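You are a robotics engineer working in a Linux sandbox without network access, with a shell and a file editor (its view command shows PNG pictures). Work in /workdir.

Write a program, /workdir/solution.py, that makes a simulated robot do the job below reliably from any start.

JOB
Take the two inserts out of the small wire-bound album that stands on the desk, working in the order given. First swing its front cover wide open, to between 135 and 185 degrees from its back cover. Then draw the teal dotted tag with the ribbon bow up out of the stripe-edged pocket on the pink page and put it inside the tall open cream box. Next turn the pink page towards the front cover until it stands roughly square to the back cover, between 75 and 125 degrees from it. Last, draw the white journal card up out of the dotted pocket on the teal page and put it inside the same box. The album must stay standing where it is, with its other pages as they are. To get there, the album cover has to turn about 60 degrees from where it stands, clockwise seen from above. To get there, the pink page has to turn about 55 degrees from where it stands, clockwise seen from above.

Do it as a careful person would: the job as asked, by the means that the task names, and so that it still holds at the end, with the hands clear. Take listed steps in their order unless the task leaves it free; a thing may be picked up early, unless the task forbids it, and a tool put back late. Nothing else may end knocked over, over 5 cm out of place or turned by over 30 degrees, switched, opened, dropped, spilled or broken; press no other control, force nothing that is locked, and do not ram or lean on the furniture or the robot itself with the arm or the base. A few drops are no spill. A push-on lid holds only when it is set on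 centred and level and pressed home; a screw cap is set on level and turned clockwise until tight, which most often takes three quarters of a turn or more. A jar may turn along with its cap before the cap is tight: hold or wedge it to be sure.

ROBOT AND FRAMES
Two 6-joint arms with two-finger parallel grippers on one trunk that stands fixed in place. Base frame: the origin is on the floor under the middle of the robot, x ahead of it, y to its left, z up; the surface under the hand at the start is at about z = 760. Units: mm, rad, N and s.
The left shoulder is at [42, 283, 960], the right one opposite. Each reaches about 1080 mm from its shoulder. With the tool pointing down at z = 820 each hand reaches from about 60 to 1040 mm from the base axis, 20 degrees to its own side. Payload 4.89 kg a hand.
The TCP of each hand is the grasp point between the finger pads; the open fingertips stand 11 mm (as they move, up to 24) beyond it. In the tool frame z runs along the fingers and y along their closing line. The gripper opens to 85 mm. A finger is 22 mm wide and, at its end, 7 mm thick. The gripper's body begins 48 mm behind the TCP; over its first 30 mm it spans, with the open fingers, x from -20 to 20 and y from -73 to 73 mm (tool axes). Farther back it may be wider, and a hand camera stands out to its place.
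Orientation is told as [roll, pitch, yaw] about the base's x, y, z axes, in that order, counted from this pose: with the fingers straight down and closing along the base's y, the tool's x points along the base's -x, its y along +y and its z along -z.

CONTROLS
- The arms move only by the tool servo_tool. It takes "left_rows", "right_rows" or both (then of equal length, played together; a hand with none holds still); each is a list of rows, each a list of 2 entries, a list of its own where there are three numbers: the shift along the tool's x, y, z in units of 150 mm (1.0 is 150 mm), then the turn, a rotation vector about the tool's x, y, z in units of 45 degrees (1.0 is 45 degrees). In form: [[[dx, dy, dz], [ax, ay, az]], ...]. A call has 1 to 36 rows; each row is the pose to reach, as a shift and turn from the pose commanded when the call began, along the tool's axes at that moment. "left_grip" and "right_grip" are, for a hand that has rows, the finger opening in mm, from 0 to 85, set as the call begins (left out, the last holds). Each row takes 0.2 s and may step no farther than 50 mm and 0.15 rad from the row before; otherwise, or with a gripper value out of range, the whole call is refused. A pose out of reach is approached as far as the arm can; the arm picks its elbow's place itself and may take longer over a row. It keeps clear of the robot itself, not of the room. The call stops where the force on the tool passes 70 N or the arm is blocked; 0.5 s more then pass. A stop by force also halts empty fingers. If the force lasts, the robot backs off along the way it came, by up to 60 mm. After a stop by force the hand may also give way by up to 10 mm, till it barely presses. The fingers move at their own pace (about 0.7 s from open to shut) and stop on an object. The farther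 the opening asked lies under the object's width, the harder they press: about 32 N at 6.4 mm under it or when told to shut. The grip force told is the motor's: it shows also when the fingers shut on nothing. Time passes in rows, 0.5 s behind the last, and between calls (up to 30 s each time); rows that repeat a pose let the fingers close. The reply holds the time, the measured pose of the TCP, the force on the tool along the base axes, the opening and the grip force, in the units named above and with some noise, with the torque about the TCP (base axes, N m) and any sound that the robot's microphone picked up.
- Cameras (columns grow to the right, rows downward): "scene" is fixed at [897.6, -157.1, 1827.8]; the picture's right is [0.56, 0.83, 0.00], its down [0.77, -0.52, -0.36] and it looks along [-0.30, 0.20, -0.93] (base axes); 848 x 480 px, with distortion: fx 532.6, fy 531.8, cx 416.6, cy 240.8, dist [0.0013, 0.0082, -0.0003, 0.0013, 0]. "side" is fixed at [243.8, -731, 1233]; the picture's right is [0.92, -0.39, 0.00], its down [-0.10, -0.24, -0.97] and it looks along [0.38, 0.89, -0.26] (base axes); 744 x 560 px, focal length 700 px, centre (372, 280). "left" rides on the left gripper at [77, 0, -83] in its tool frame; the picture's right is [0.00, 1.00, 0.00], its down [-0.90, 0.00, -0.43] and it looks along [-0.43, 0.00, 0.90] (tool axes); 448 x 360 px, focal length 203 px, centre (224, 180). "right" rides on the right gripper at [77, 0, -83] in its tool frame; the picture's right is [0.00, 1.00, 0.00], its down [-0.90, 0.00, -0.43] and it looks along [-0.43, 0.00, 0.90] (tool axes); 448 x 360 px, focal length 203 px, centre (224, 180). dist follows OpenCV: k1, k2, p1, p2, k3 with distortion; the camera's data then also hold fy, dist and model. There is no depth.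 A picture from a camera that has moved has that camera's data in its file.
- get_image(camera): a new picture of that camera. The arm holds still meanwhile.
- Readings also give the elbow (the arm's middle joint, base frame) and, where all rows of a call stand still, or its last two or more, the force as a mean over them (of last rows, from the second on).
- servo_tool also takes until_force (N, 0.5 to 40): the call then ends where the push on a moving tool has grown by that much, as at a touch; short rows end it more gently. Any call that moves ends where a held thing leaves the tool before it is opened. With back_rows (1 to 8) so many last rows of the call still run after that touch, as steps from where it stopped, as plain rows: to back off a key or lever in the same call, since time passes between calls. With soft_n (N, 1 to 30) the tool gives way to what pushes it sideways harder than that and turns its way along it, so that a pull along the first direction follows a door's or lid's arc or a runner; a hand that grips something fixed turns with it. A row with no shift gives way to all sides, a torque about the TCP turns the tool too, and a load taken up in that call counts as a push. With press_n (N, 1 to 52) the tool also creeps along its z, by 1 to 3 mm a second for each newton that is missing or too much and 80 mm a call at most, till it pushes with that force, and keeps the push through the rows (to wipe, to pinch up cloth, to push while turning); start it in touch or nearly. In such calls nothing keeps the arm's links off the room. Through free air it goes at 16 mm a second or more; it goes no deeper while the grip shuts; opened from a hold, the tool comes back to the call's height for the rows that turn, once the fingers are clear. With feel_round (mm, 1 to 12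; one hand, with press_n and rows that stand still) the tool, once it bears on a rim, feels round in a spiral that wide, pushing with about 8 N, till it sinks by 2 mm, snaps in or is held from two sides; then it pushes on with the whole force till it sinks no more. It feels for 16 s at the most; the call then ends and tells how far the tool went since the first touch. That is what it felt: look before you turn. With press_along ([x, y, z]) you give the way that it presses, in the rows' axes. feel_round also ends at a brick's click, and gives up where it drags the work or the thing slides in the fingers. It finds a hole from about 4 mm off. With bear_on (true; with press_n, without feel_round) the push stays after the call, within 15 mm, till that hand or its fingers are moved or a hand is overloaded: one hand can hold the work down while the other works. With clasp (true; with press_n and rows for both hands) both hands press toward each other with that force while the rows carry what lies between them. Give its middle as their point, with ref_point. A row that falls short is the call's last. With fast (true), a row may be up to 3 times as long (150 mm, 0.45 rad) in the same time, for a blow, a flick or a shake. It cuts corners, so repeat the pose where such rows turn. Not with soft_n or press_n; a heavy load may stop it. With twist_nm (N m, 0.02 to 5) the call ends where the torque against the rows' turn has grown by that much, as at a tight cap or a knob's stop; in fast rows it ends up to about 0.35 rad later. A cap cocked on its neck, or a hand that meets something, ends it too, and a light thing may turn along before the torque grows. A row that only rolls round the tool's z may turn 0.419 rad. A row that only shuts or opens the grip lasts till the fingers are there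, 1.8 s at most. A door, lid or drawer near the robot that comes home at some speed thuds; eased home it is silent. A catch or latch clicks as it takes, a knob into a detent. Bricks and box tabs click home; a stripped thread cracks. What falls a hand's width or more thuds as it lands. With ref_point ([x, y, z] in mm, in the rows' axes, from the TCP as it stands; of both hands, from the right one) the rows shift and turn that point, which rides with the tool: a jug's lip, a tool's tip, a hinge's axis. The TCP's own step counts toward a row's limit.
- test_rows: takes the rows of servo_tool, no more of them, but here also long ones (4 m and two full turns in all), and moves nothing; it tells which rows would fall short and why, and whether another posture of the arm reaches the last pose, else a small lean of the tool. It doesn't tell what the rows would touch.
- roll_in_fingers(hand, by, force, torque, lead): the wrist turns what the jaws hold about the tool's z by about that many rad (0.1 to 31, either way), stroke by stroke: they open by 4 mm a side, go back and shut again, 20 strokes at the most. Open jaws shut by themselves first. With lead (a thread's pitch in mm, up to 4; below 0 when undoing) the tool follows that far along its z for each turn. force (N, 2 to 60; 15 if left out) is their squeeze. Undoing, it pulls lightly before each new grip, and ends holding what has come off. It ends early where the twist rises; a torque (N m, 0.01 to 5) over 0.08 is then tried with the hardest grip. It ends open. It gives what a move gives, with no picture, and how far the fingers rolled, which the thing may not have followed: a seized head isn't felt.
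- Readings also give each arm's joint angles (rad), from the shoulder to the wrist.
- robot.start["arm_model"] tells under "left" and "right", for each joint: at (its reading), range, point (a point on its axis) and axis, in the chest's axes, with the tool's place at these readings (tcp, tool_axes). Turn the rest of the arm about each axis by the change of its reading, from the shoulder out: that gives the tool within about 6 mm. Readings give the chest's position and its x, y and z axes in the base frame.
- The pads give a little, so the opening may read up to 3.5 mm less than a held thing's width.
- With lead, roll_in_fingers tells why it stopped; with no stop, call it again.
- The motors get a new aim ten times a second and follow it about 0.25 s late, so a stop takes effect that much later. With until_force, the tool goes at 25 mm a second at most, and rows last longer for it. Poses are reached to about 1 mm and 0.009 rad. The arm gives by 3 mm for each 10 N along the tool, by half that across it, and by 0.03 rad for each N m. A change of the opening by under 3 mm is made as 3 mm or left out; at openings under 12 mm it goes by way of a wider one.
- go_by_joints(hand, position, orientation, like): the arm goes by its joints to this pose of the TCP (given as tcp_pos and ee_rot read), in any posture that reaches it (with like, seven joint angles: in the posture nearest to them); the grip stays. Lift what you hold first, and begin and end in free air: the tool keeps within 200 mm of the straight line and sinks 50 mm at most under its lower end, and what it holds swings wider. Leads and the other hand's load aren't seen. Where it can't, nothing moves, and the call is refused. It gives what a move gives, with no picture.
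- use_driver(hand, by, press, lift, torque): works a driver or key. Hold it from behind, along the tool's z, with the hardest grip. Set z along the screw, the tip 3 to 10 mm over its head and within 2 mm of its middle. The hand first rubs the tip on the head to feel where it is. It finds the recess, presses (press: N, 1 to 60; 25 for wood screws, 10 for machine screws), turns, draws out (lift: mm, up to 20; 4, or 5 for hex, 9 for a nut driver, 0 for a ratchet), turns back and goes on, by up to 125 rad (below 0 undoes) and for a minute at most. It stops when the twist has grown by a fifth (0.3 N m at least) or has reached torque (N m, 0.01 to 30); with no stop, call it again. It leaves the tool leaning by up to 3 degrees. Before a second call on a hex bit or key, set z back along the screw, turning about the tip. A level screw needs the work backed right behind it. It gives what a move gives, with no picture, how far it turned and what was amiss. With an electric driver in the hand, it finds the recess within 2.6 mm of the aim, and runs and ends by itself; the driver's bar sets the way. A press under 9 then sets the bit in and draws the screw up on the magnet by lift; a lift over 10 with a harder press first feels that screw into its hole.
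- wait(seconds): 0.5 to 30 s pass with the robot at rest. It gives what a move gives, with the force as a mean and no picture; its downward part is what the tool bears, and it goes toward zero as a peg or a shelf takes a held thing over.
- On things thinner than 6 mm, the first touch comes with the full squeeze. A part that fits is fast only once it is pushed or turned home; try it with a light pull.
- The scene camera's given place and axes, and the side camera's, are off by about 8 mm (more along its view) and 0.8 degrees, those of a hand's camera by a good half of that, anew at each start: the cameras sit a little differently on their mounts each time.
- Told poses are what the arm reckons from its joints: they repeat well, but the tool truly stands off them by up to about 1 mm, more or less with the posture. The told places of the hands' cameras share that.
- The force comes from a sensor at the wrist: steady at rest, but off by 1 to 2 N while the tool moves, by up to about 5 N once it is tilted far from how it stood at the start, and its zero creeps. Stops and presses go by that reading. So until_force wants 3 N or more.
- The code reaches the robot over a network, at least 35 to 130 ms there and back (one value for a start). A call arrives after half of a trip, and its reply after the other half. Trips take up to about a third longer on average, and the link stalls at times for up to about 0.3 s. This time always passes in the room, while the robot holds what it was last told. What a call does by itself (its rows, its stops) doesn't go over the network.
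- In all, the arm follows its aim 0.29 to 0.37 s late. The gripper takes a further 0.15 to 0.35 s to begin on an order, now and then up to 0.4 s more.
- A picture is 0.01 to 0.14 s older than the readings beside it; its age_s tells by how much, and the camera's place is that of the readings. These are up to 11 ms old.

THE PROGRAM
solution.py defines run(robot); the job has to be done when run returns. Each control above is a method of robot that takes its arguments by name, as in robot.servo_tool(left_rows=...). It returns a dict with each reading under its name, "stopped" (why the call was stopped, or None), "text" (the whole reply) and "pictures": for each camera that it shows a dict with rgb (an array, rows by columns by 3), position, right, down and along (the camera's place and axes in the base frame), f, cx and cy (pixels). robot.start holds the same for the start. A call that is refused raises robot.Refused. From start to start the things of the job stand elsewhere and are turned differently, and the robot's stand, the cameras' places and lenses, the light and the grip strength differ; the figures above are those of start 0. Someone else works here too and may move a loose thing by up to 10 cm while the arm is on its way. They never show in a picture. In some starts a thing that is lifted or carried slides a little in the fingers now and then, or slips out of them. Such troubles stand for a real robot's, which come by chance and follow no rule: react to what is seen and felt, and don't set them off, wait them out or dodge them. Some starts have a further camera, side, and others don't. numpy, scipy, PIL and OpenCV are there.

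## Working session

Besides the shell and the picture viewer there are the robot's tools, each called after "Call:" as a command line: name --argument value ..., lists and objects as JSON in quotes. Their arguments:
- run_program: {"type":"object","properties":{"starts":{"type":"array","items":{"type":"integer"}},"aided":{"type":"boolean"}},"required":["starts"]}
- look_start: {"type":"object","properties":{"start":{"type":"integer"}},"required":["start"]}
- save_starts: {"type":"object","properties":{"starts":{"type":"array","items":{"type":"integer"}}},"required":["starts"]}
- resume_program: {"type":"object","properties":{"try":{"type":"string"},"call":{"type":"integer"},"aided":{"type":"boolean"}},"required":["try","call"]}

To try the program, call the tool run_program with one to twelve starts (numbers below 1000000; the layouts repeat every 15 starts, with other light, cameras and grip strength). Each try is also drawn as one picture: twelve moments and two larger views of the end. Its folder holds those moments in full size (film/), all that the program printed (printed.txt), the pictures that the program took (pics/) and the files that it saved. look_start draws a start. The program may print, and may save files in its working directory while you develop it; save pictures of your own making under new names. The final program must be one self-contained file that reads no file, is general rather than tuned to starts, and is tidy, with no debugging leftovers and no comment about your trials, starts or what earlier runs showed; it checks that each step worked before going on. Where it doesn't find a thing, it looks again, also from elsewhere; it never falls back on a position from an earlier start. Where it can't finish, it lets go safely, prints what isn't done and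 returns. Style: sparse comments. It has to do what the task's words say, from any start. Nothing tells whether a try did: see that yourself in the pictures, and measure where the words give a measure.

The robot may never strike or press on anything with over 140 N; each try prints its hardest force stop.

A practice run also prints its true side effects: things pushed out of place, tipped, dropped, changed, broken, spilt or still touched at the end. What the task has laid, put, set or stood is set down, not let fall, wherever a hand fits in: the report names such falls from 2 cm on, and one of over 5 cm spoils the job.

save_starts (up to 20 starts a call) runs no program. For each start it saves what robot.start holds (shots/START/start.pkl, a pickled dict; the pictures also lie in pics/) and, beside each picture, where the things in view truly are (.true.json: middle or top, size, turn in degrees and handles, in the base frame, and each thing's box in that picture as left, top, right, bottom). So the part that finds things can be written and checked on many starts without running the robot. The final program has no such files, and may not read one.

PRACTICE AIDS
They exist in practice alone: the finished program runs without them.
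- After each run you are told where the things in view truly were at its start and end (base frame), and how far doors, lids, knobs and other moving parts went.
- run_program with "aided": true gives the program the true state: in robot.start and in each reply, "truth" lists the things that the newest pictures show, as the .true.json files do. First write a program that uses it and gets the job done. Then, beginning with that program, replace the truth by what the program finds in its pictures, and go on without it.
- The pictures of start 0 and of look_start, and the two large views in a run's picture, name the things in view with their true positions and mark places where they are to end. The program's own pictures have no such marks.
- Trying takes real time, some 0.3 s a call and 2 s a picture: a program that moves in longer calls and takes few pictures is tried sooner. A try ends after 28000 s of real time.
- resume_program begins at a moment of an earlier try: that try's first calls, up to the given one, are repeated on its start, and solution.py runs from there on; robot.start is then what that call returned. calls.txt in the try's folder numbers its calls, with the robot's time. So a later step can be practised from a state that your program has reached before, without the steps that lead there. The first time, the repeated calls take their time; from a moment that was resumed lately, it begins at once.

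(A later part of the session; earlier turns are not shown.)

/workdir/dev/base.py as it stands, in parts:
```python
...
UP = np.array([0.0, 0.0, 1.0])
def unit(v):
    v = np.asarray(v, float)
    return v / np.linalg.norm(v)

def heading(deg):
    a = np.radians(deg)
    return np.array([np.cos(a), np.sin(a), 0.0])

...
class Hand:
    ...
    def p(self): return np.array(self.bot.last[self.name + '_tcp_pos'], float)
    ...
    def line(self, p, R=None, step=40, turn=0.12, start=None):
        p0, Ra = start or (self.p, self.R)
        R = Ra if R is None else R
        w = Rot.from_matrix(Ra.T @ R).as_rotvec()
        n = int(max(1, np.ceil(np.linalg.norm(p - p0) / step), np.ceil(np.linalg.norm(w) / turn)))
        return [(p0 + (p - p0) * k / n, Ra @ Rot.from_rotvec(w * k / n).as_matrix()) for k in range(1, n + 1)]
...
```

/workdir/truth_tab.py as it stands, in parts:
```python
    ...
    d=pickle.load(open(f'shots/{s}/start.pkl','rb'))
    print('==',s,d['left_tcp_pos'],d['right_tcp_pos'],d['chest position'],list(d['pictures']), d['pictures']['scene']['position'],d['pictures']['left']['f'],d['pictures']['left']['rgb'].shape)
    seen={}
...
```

View /workdir/pics/m.png

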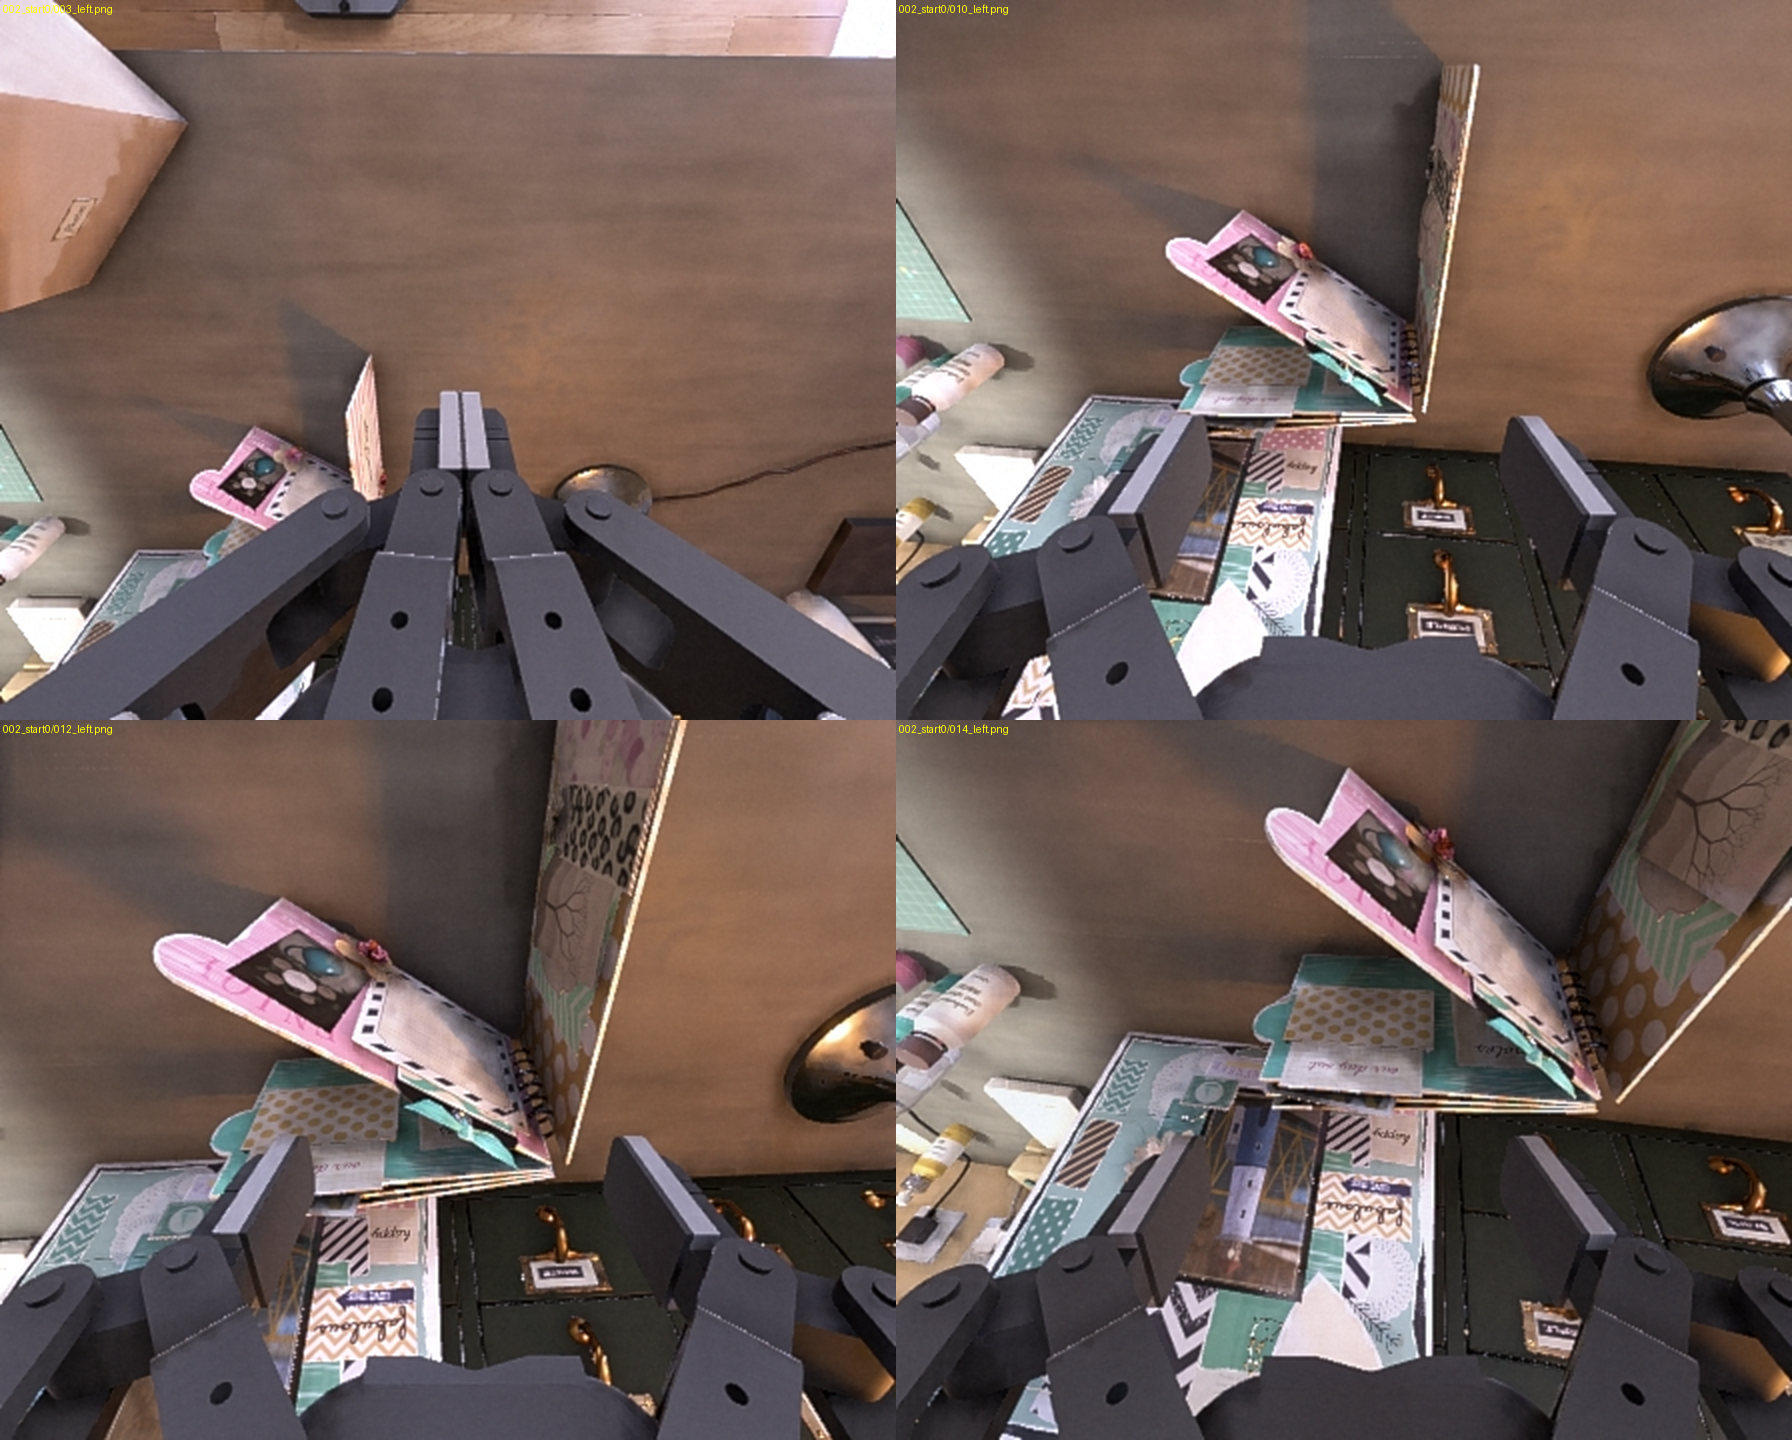

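View /workdir/pics/m2.png

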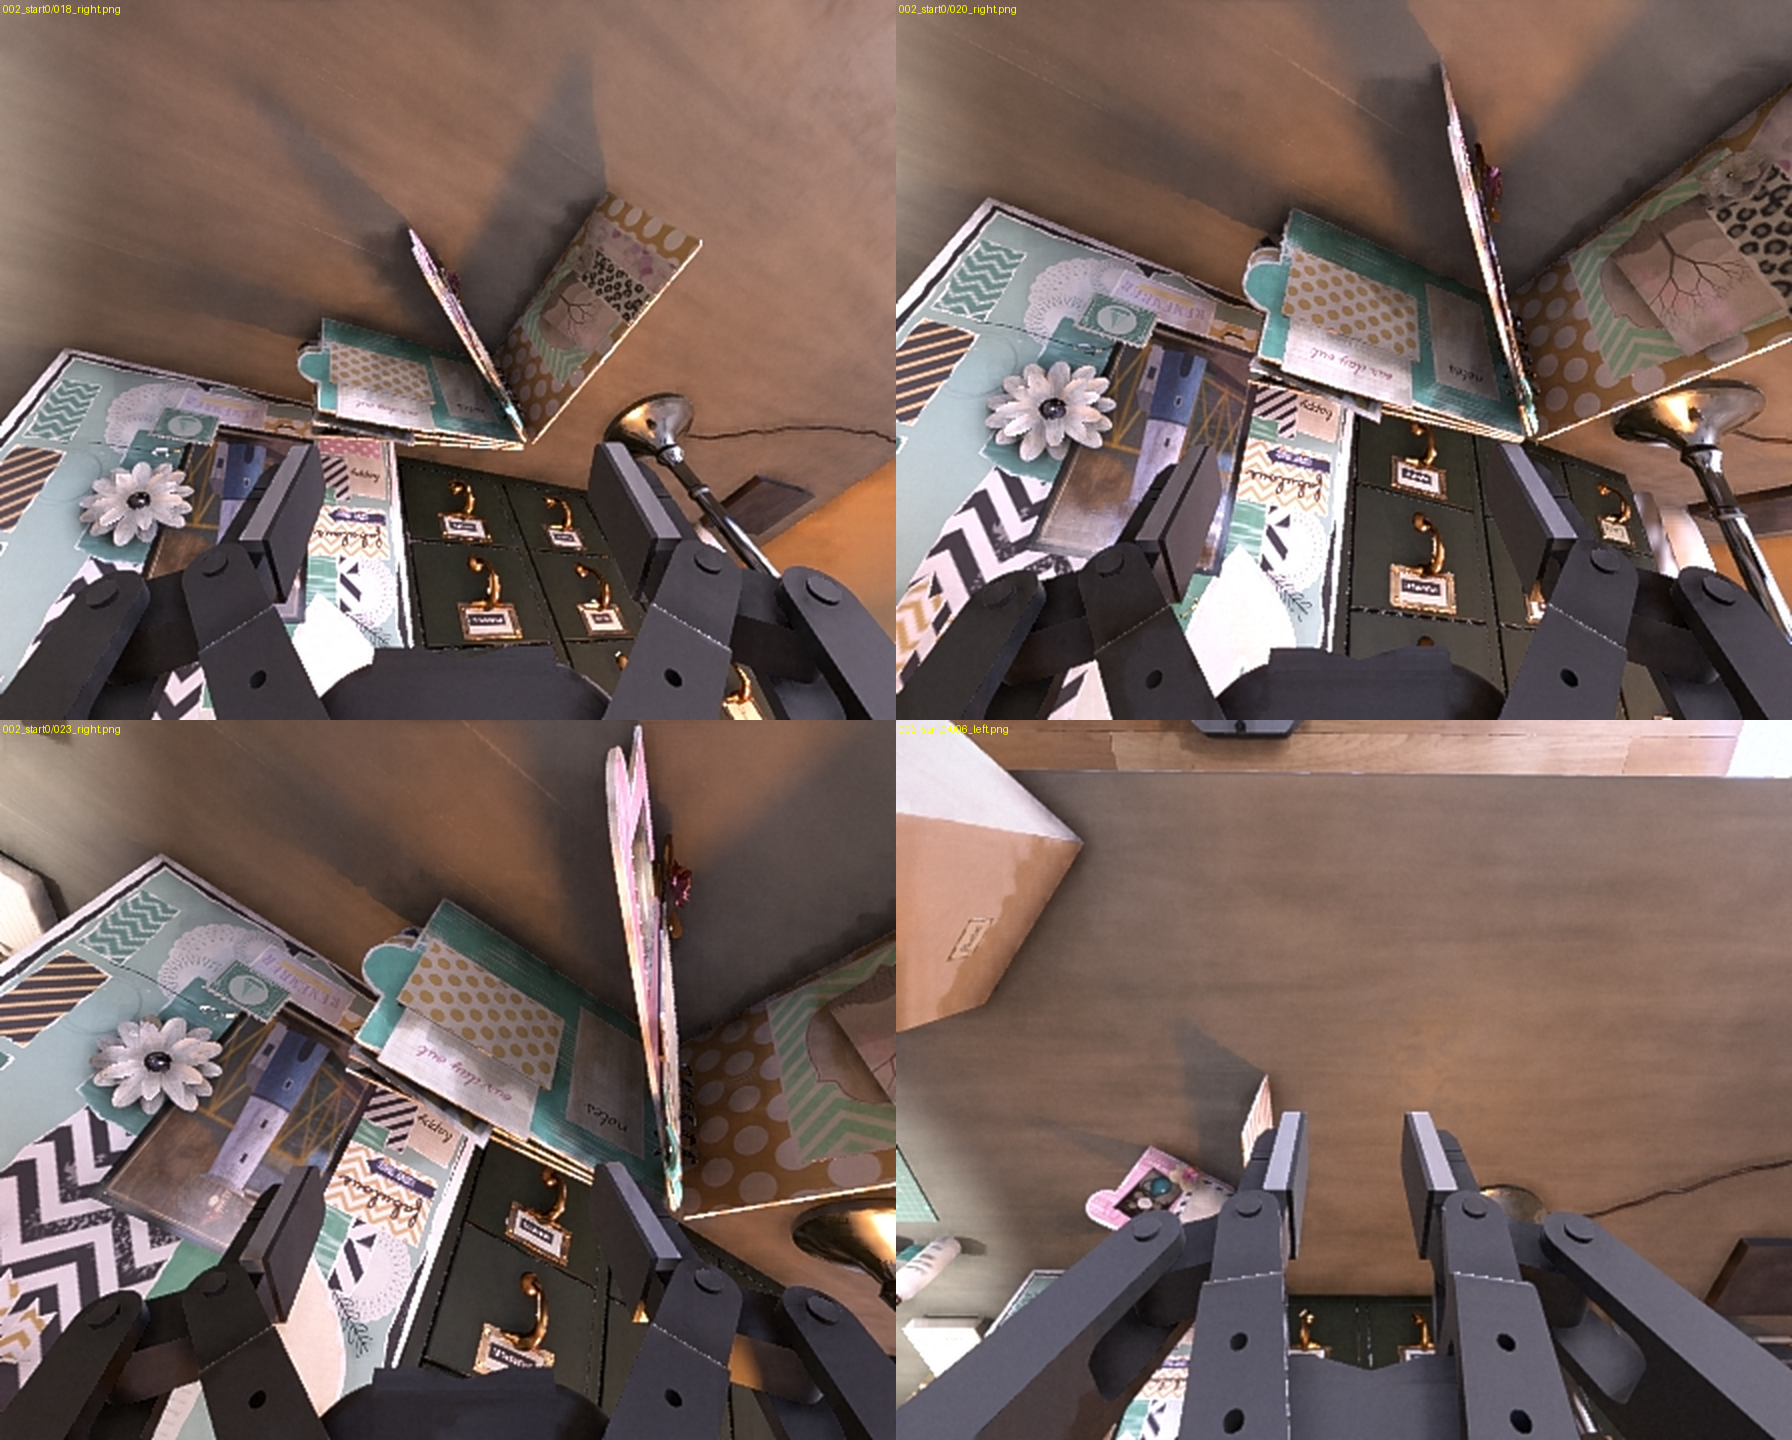

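```bash
cd /workdir; cat > dev/vis.py <<'E'
import sys; sys.path.insert(0,'/workdir/dev')
from base import *
import itertools
class Cam:
    def __init__(s, pic, d=None):
        s.rgb=pic['rgb']; s.f=pic['f']; s.c=np.array([pic['cx'],pic['cy']])
        R=np.column_stack([pic['right'],pic['down'],pic['along']]); u,_,v=np.linalg.svd(R); R=u@v
        s.p=np.array(pic['position'],float); s.R=R
        if d is not None:
            s.p=s.p+R@d[:3]; s.R=R@Rot.from_rotvec(d[3:6]).as_matrix()
    def proj(s,P):
        q=(np.asarray(P,float)-s.p)@s.R
        return q[...,:2]/q[...,2:]*s.f+s.c-0.5
    def ray(s,uv):
        uv=np.asarray(uv,float)
        q=np.concatenate([(uv+0.5-s.c)/s.f,np.ones(uv.shape[:-1]+(1,))],-1)
        r=q@s.R.T
        return r/np.linalg.norm(r,axis=-1,keepdims=True)
def feats(rgb):
    g=cv2.cvtColor(rgb,cv2.COLOR_RGB2GRAY)
    g=cv2.createCLAHE(2.0,(4,4)).apply(g)
    sift=cv2.SIFT_create(contrastThreshold=0.02,enable_precise_upscale=True)
    k,d=sift.detectAndCompute(g,None)
    d=np.sqrt(d/d.sum(1,keepdims=True))
    return np.array([x.pt for x in k]),d
def epi(a,b,ua,ub):
    ra,rb=a.ray(ua),b.ray(ub); t=unit(b.p-a.p)
    na,nb=np.cross(t,ra),np.cross(t,rb)
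    return (na*rb).sum(-1)/np.sqrt((na**2).sum(-1)+(nb**2).sum(-1))*a.f
def selfcal(pics):
    F=[feats(p['rgb']) for p in pics]; M=[]
    for i,j in itertools.combinations(range(len(pics)),2):
        m=cv2.BFMatcher().knnMatch(F[i][1],F[j][1],k=2)
        m=[a for a,b in m if a.distance<0.75*b.distance]
        if not m: continue
        ua=F[i][0][[x.queryIdx for x in m]]; ub=F[j][0][[x.trainIdx for x in m]]
        ok=(np.linalg.norm(ua-ub,axis=1)>3)&(abs(epi(Cam(pics[i]),Cam(pics[j]),ua,ub))<6)
        if ok.sum()>3: M.append((i,j,ua[ok],ub[ok]))
    sc=np.array([4,4,4,.008,.008,.008])
    def res(x):
        C=[Cam(p,x*sc) for p in pics]
        return np.concatenate([epi(C[i],C[j],a,b)/0.3 for i,j,a,b in M]+[x])
    r=least_squares(res,np.zeros(6),loss='soft_l1'); r=least_squares(res,r.x,loss='cauchy')
    cov=np.linalg.inv(r.jac.T@r.jac)
    print('matches',[(i,j,len(a)) for i,j,a,b in M],'med',np.median(abs(r.fun))*0.3,'d',(r.x*sc).round(4),'sd',(np.sqrt(np.diag(cov))*sc).round(4))
    return r.x*sc
def rectify(cam,piv,ang,off=0,s=(-10,220),z=(750,920),k=4):
    S,Z=np.meshgrid(np.arange(s[0],s[1],1/k),np.arange(z[1],z[0],-1/k))
    P=np.array([piv[0],piv[1],0])+S[...,None]*heading(ang)+off*heading(ang-90)+Z[...,None]*UP
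    uv=cam.proj(P).astype(np.float32)
    im=cv2.remap(cam.rgb,uv[...,0],uv[...,1],cv2.INTER_CUBIC)
    for v in range(int(np.ceil(s[0]/10))*10,s[1],10):
        x=int((v-s[0])*k); cv2.line(im,(x,0),(x,8),(0,255,0)); 
        if v%20==0: cv2.putText(im,str(v),(x-8,20),0,0.35,(0,255,0))
    for v in range(z[0],z[1],10):
        y=int((z[1]-v)*k); cv2.line(im,(0,y),(8,y),(0,255,0)); cv2.putText(im,str(v),(10,y+4),0,0.35,(0,255,0))
    return im
def grid(ims,cols,out):
    h=max(i.shape[0] for i in ims); w=max(i.shape[1] for i in ims)
    W=np.zeros((h*((len(ims)+cols-1)//cols),w*cols,3),np.uint8)
    for k,i in enumerate(ims): W[k//cols*h:k//cols*h+i.shape[0],k%cols*w:k%cols*w+i.shape[1]]=i
    cv2.imwrite(out,W[...,::-1])
E
cat > dev/t1.py <<'E'
from vis import *
S=pickle.load(open('runs/002_start0/shots.pkl','rb')); st=pickle.load(open('shots/0/start.pkl','rb'))
Lp=[st['pictures']['left']]+[s['pic'] for s in S if s['cam']=='left'][1:]
Rp=[st['pictures']['right']]+[s['pic'] for s in S if s['cam']=='right']
dl=selfcal(Lp); dr=selfcal(Rp)
ims=[rectify(Cam(Lp[4],dl),(928,130),-86.8,2),rectify(Cam(Rp[3],dr),(928,130),-86.8,2),rectify(Cam(Lp[3],dl),(928,130),-125,3),rectify(Cam(Lp[2],dl),(928,130),-125,3)]
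grid(ims,2,'pics/m.png')
for t in S[-1]['state']['truth']+S[4]['state']['truth']+S[7]['state']['truth']: print(t)
E
python3 dev/t1.py
```

```text
matches [(0, 1, 47), (0, 2, 17), (0, 3, 7), (0, 4, 9), (1, 2, 10), (1, 4, 6), (2, 3, 68), (2, 4, 62), (3, 4, 60)] med 0.18818715348726572 d [-5.1090e-01  7.8664e+00  1.2979e+00  2.0000e-03 -4.0000e-04 -2.9000e-03] sd [1.8683e+00 1.7834e+00 1.1717e+00 1.4000e-03 1.8000e-03 1.9000e-03]
matches [(0, 1, 7), (0, 2, 10), (0, 3, 12), (1, 2, 110), (1, 3, 73), (2, 3, 191)] med 0.17606620718330765 d [-9.0530e-01 -4.4319e+00 -8.4139e+00  2.1000e-03 -1.1800e-02  6.4000e-03] sd [0.6712 0.7798 1.1891 0.0022 0.0027 0.0029]
{'name': 'album cover', 'centre': [826.0, 135.0, 822.0], 'handles': [[733.0, 135.0, 865.0]], 'moves': 'turns', 'axis': [0.0, 0.0, -1.0], 'pivot': [928.0, 130.0, 822.0], 'now': 100.0, 'shut_open': [0.0, 194.0]}
{'name': 'dotted tag', 'centre': [890.0, 81.0, 840.0], 'size': [70.0, 3.0, 129.0], 'yaw': -125.0, 'tilt': 0, 'foot_top_z': [776.0, 904.0]}
{'name': 'photo box', 'centre': [521.0, -136.0, 848.0], 'size': [210.0, 140.0, 176.0], 'yaw': 136.0, 'tilt': 0, 'foot_top_z': [760.0, 936.0]}
{'name': 'pink page', 'centre': [875.0, 56.0, 820.0], 'handles': [[820.0, -26.0, 865.0]], 'moves': 'turns', 'axis': [0.0, 0.0, -1.0], 'pivot': [928.0, 130.0, 822.0], 'now': 45.0, 'shut_open': [0.0, 186.0]}
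{'name': 'journal card', 'centre': [937.0, 1.0, 848.0], 'size': [78.0, 1.0, 84.0], 'yaw': -86.0, 'tilt': 0, 'foot_top_z': [806.0, 890.0]}
{'name': 'teal page', 'centre': [937.0, 32.0, 823.0], 'handles': [[943.0, -59.0, 836.0]], 'moves': 'turns', 'axis': [0.0, 0.0, -1.0], 'pivot': [928.0, 130.0, 822.0], 'now': 6.8, 'shut_open': [0.0, 182.0]}
{'name': 'gold dotted page', 'centre': [945.0, 34.0, 826.0], 'handles': [[957.0, -57.0, 808.0]], 'moves': 'turns', 'axis': [0.0, 0.0, -1.0], 'pivot': [928.0, 130.0, 822.0], 'now': 3.2, 'shut_open': [0.0, 178.0]}
{'name': 'scrapbook album', 'centre': [945.0, 38.0, 822.0], 'size': [204.0, 55.0, 125.0], 'yaw': -90.0, 'tilt': 0, 'foot_top_z': [760.0, 885.0]}
{'name': 'scrapbook layout', 'centre': [1055.0, -85.0, 913.0], 'size': [305.0, 13.0, 305.0], 'yaw': -90.0, 'tilt': 4, 'foot_top_z': [760.0, 1065.0]}
{'name': 'twine drawer', 'centre': [1221.0, 11.0, 908.0], 'handles': [[1074.0, 11.0, 924.0]], 'moves': 'slides', 'axis': [-1.0, 0.0, 0.0], 'now': 0.0, 'shut_open': [0.0, 240.0]}
{'name': 'clips drawer', 'centre': [1221.0, 11.0, 1009.0], 'handles': [[1074.0, 11.0, 1024.0]], 'moves': 'slides', 'axis': [-1.0, 0.0, 0.0], 'now': -0.0, 'shut_open': [0.0, 240.0]}
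{'name': 'tickets drawer', 'centre': [1221.0, 11.0, 808.0], 'handles': [[1074.0, 11.0, 823.0]], 'moves': 'slides', 'axis': [-1.0, 0.0, 0.0], 'now': 0.0, 'shut_open': [0.0, 240.0]}
{'name': 'gold drawer', 'centre': [1221.0, 11.0, 1109.0], 'handles': [[1074.0, 11.0, 1125.0]], 'moves': 'slides', 'axis': [-1.0, 0.0, 0.0], 'now': 0.0, 'shut_open': [0.0, 240.0]}
{'name': 'pencil', 'centre': [1150.0, 80.0, 1194.0], 'size': [172.0, 8.0, 8.0], 'yaw': -84.0, 'tilt': 0, 'foot_top_z': [1190.0, 1198.0]}
{'name': 'lid', 'centre': [996.0, -340.0, 856.0], 'size': [25.0, 25.0, 15.0], 'yaw': -112.0, 'tilt': 0, 'foot_top_z': [848.0, 863.0]}
{'name': 'purple drawer', 'centre': [1221.0, 173.0, 908.0], 'handles': [[1074.0, 173.0, 924.0]], 'moves': 'slides', 'axis': [-1.0, 0.0, 0.0], 'now': 0.0, 'shut_open': [0.0, 240.0]}
{'name': 'album cover', 'centre': [826.0, 135.0, 822.0], 'handles': [[733.0, 135.0, 865.0]], 'moves': 'turns', 'axis': [0.0, 0.0, -1.0], 'pivot': [928.0, 130.0, 822.0], 'now': 100.0, 'shut_open': [0.0, 194.0]}
{'name': 'dotted tag', 'centre': [890.0, 81.0, 840.0], 'size': [70.0, 3.0, 129.0], 'yaw': -125.0, 'tilt': 0, 'foot_top_z': [776.0, 904.0]}
{'name': 'photo box', 'centre': [521.0, -136.0, 848.0], 'size': [210.0, 140.0, 176.0], 'yaw': 136.0, 'tilt': 0, 'foot_top_z': [760.0, 936.0]}
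{'name': 'pink page', 'centre': [875.0, 56.0, 820.0], 'handles': [[820.0, -26.0, 865.0]], 'moves': 'turns', 'axis': [0.0, 0.0, -1.0], 'pivot': [928.0, 130.0, 822.0], 'now': 45.0, 'shut_open': [0.0, 186.0]}
{'name': 'journal card', 'centre': [937.0, 1.0, 848.0], 'size': [78.0, 1.0, 84.0], 'yaw': -86.0, 'tilt': 0, 'foot_top_z': [806.0, 890.0]}
{'name': 'teal page', 'centre': [937.0, 32.0, 823.0], 'handles': [[943.0, -59.0, 836.0]], 'moves': 'turns', 'axis': [0.0, 0.0, -1.0], 'pivot': [928.0, 130.0, 822.0], 'now': 6.8, 'shut_open': [0.0, 182.0]}
{'name': 'gold dotted page', 'centre': [945.0, 34.0, 826.0], 'handles': [[957.0, -57.0, 808.0]], 'moves': 'turns', 'axis': [0.0, 0.0, -1.0], 'pivot': [928.0, 130.0, 822.0], 'now': 3.2, 'shut_open': [0.0, 178.0]}
{'name': 'scrapbook album', 'centre': [945.0, 38.0, 822.0], 'size': [204.0, 55.0, 125.0], 'yaw': -90.0, 'tilt': 0, 'foot_top_z': [760.0, 885.0]}
{'name': 'scrapbook layout', 'centre': [1055.0, -85.0, 913.0], 'size': [305.0, 13.0, 305.0], 'yaw': -90.0, 'tilt': 4, 'foot_top_z': [760.0, 1065.0]}
{'name': 'clips drawer', 'centre': [1221.0, 11.0, 1009.0], 'handles': [[1074.0, 11.0, 1024.0]], 'moves': 'slides', 'axis': [-1.0, 0.0, 0.0], 'now': -0.0, 'shut_open': [0.0, 240.0]}
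{'name': 'twine drawer', 'centre': [1221.0, 11.0, 908.0], 'handles': [[1074.0, 11.0, 924.0]], 'moves': 'slides', 'axis': [-1.0, 0.0, 0.0], 'now': 0.0, 'shut_open': [0.0, 240.0]}
{'name': 'pencil', 'centre': [1150.0, 80.0, 1194.0], 'size': [172.0, 8.0, 8.0], 'yaw': -84.0, 'tilt': 0, 'foot_top_z': [1190.0, 1198.0]}
{'name': 'gold drawer', 'centre': [1221.0, 11.0, 1109.0], 'handles': [[1074.0, 11.0, 1125.0]], 'moves': 'slides', 'axis': [-1.0, 0.0, 0.0], 'now': 0.0, 'shut_open': [0.0, 240.0]}
{'name': 'yellow drawer', 'centre': [1221.0, 173.0, 1009.0], 'handles': [[1074.0, 173.0, 1024.0]], 'moves': 'slides', 'axis': [-1.0, 0.0, 0.0], 'now': 0.0, 'shut_open': [0.0, 240.0]}
{'name': 'tickets drawer', 'centre': [1221.0, 11.0, 808.0], 'handles': [[1074.0, 11.0, 823.0]], 'moves': 'slides', 'axis': [-1.0, 0.0, 0.0], 'now': 0.0, 'shut_open': [0.0, 240.0]}
{'name': 'purple drawer', 'centre': [1221.0, 173.0, 908.0], 'handles': [[1074.0, 173.0, 924.0]], 'moves': 'slides', 'axis': [-1.0, 0.0, 0.0], 'now': 0.0, 'shut_open': [0.0, 240.0]}
{'name': 'album cover', 'centre': [826.0, 135.0, 822.0], 'handles': [[733.0, 135.0, 865.0]], 'moves': 'turns', 'axis': [0.0, 0.0, -1.0], 'pivot': [928.0, 130.0, 822.0], 'now': 100.0, 'shut_open': [0.0, 194.0]}
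{'name': 'dotted tag', 'centre': [890.0, 81.0, 840.0], 'size': [70.0, 3.0, 129.0], 'yaw': -125.0, 'tilt': 0, 'foot_top_z': [776.0, 904.0]}
{'name': 'photo box', 'centre': [521.0, -136.0, 848.0], 'size': [210.0, 140.0, 176.0], 'yaw': 136.0, 'tilt': 0, 'foot_top_z': [760.0, 936.0]}
{'name': 'pink page', 'centre': [875.0, 56.0, 820.0], 'handles': [[820.0, -26.0, 865.0]], 'moves': 'turns', 'axis': [0.0, 0.0, -1.0], 'pivot': [928.0, 130.0, 822.0], 'now': 45.0, 'shut_open': [0.0, 186.0]}
{'name': 'journal card', 'centre': [937.0, 1.0, 848.0], 'size': [78.0, 1.0, 84.0], 'yaw': -86.0, 'tilt': 0, 'foot_top_z': [806.0, 890.0]}
{'name': 'teal page', 'centre': [937.0, 32.0, 823.0], 'handles': [[943.0, -59.0, 836.0]], 'moves': 'turns', 'axis': [0.0, 0.0, -1.0], 'pivot': [928.0, 130.0, 822.0], 'now': 6.8, 'shut_open': [0.0, 182.0]}
{'name': 'gold dotted page', 'centre': [945.0, 34.0, 826.0], 'handles': [[957.0, -57.0, 808.0]], 'moves': 'turns', 'axis': [0.0, 0.0, -1.0], 'pivot': [928.0, 130.0, 822.0], 'now': 3.2, 'shut_open': [0.0, 178.0]}
{'name': 'scrapbook album', 'centre': [945.0, 38.0, 822.0], 'size': [204.0, 55.0, 125.0], 'yaw': -90.0, 'tilt': 0, 'foot_top_z': [760.0, 885.0]}
{'name': 'scrapbook layout', 'centre': [1055.0, -85.0, 913.0], 'size': [305.0, 13.0, 305.0], 'yaw': -90.0, 'tilt': 4, 'foot_top_z': [760.0, 1065.0]}
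{'name': 'twine drawer', 'centre': [1221.0, 11.0, 908.0], 'handles': [[1074.0, 11.0, 924.0]], 'moves': 'slides', 'axis': [-1.0, 0.0, 0.0], 'now': 0.0, 'shut_open': [0.0, 240.0]}
{'name': 'clips drawer', 'centre': [1221.0, 11.0, 1009.0], 'handles': [[1074.0, 11.0, 1024.0]], 'moves': 'slides', 'axis': [-1.0, 0.0, 0.0], 'now': -0.0, 'shut_open': [0.0, 240.0]}
{'name': 'tickets drawer', 'centre': [1221.0, 11.0, 808.0], 'handles': [[1074.0, 11.0, 823.0]], 'moves': 'slides', 'axis': [-1.0, 0.0, 0.0], 'now': 0.0, 'shut_open': [0.0, 240.0]}
{'name': 'gold drawer', 'centre': [1221.0, 11.0, 1109.0], 'handles': [[1074.0, 11.0, 1125.0]], 'moves': 'slides', 'axis': [-1.0, 0.0, 0.0], 'now': 0.0, 'shut_open': [0.0, 240.0]}
{'name': 'pencil', 'centre': [1150.0, 80.0, 1194.0], 'size': [172.0, 8.0, 8.0], 'yaw': -84.0, 'tilt': 0, 'foot_top_z': [1190.0, 1198.0]}
{'name': 'lid', 'centre': [996.0, -340.0, 856.0], 'size': [25.0, 25.0, 15.0], 'yaw': -112.0, 'tilt': 0, 'foot_top_z': [848.0, 863.0]}
{'name': 'purple drawer', 'centre': [1221.0, 173.0, 908.0], 'handles': [[1074.0, 173.0, 924.0]], 'moves': 'slides', 'axis': [-1.0, 0.0, 0.0], 'now': 0.0, 'shut_open': [0.0, 240.0]}
```

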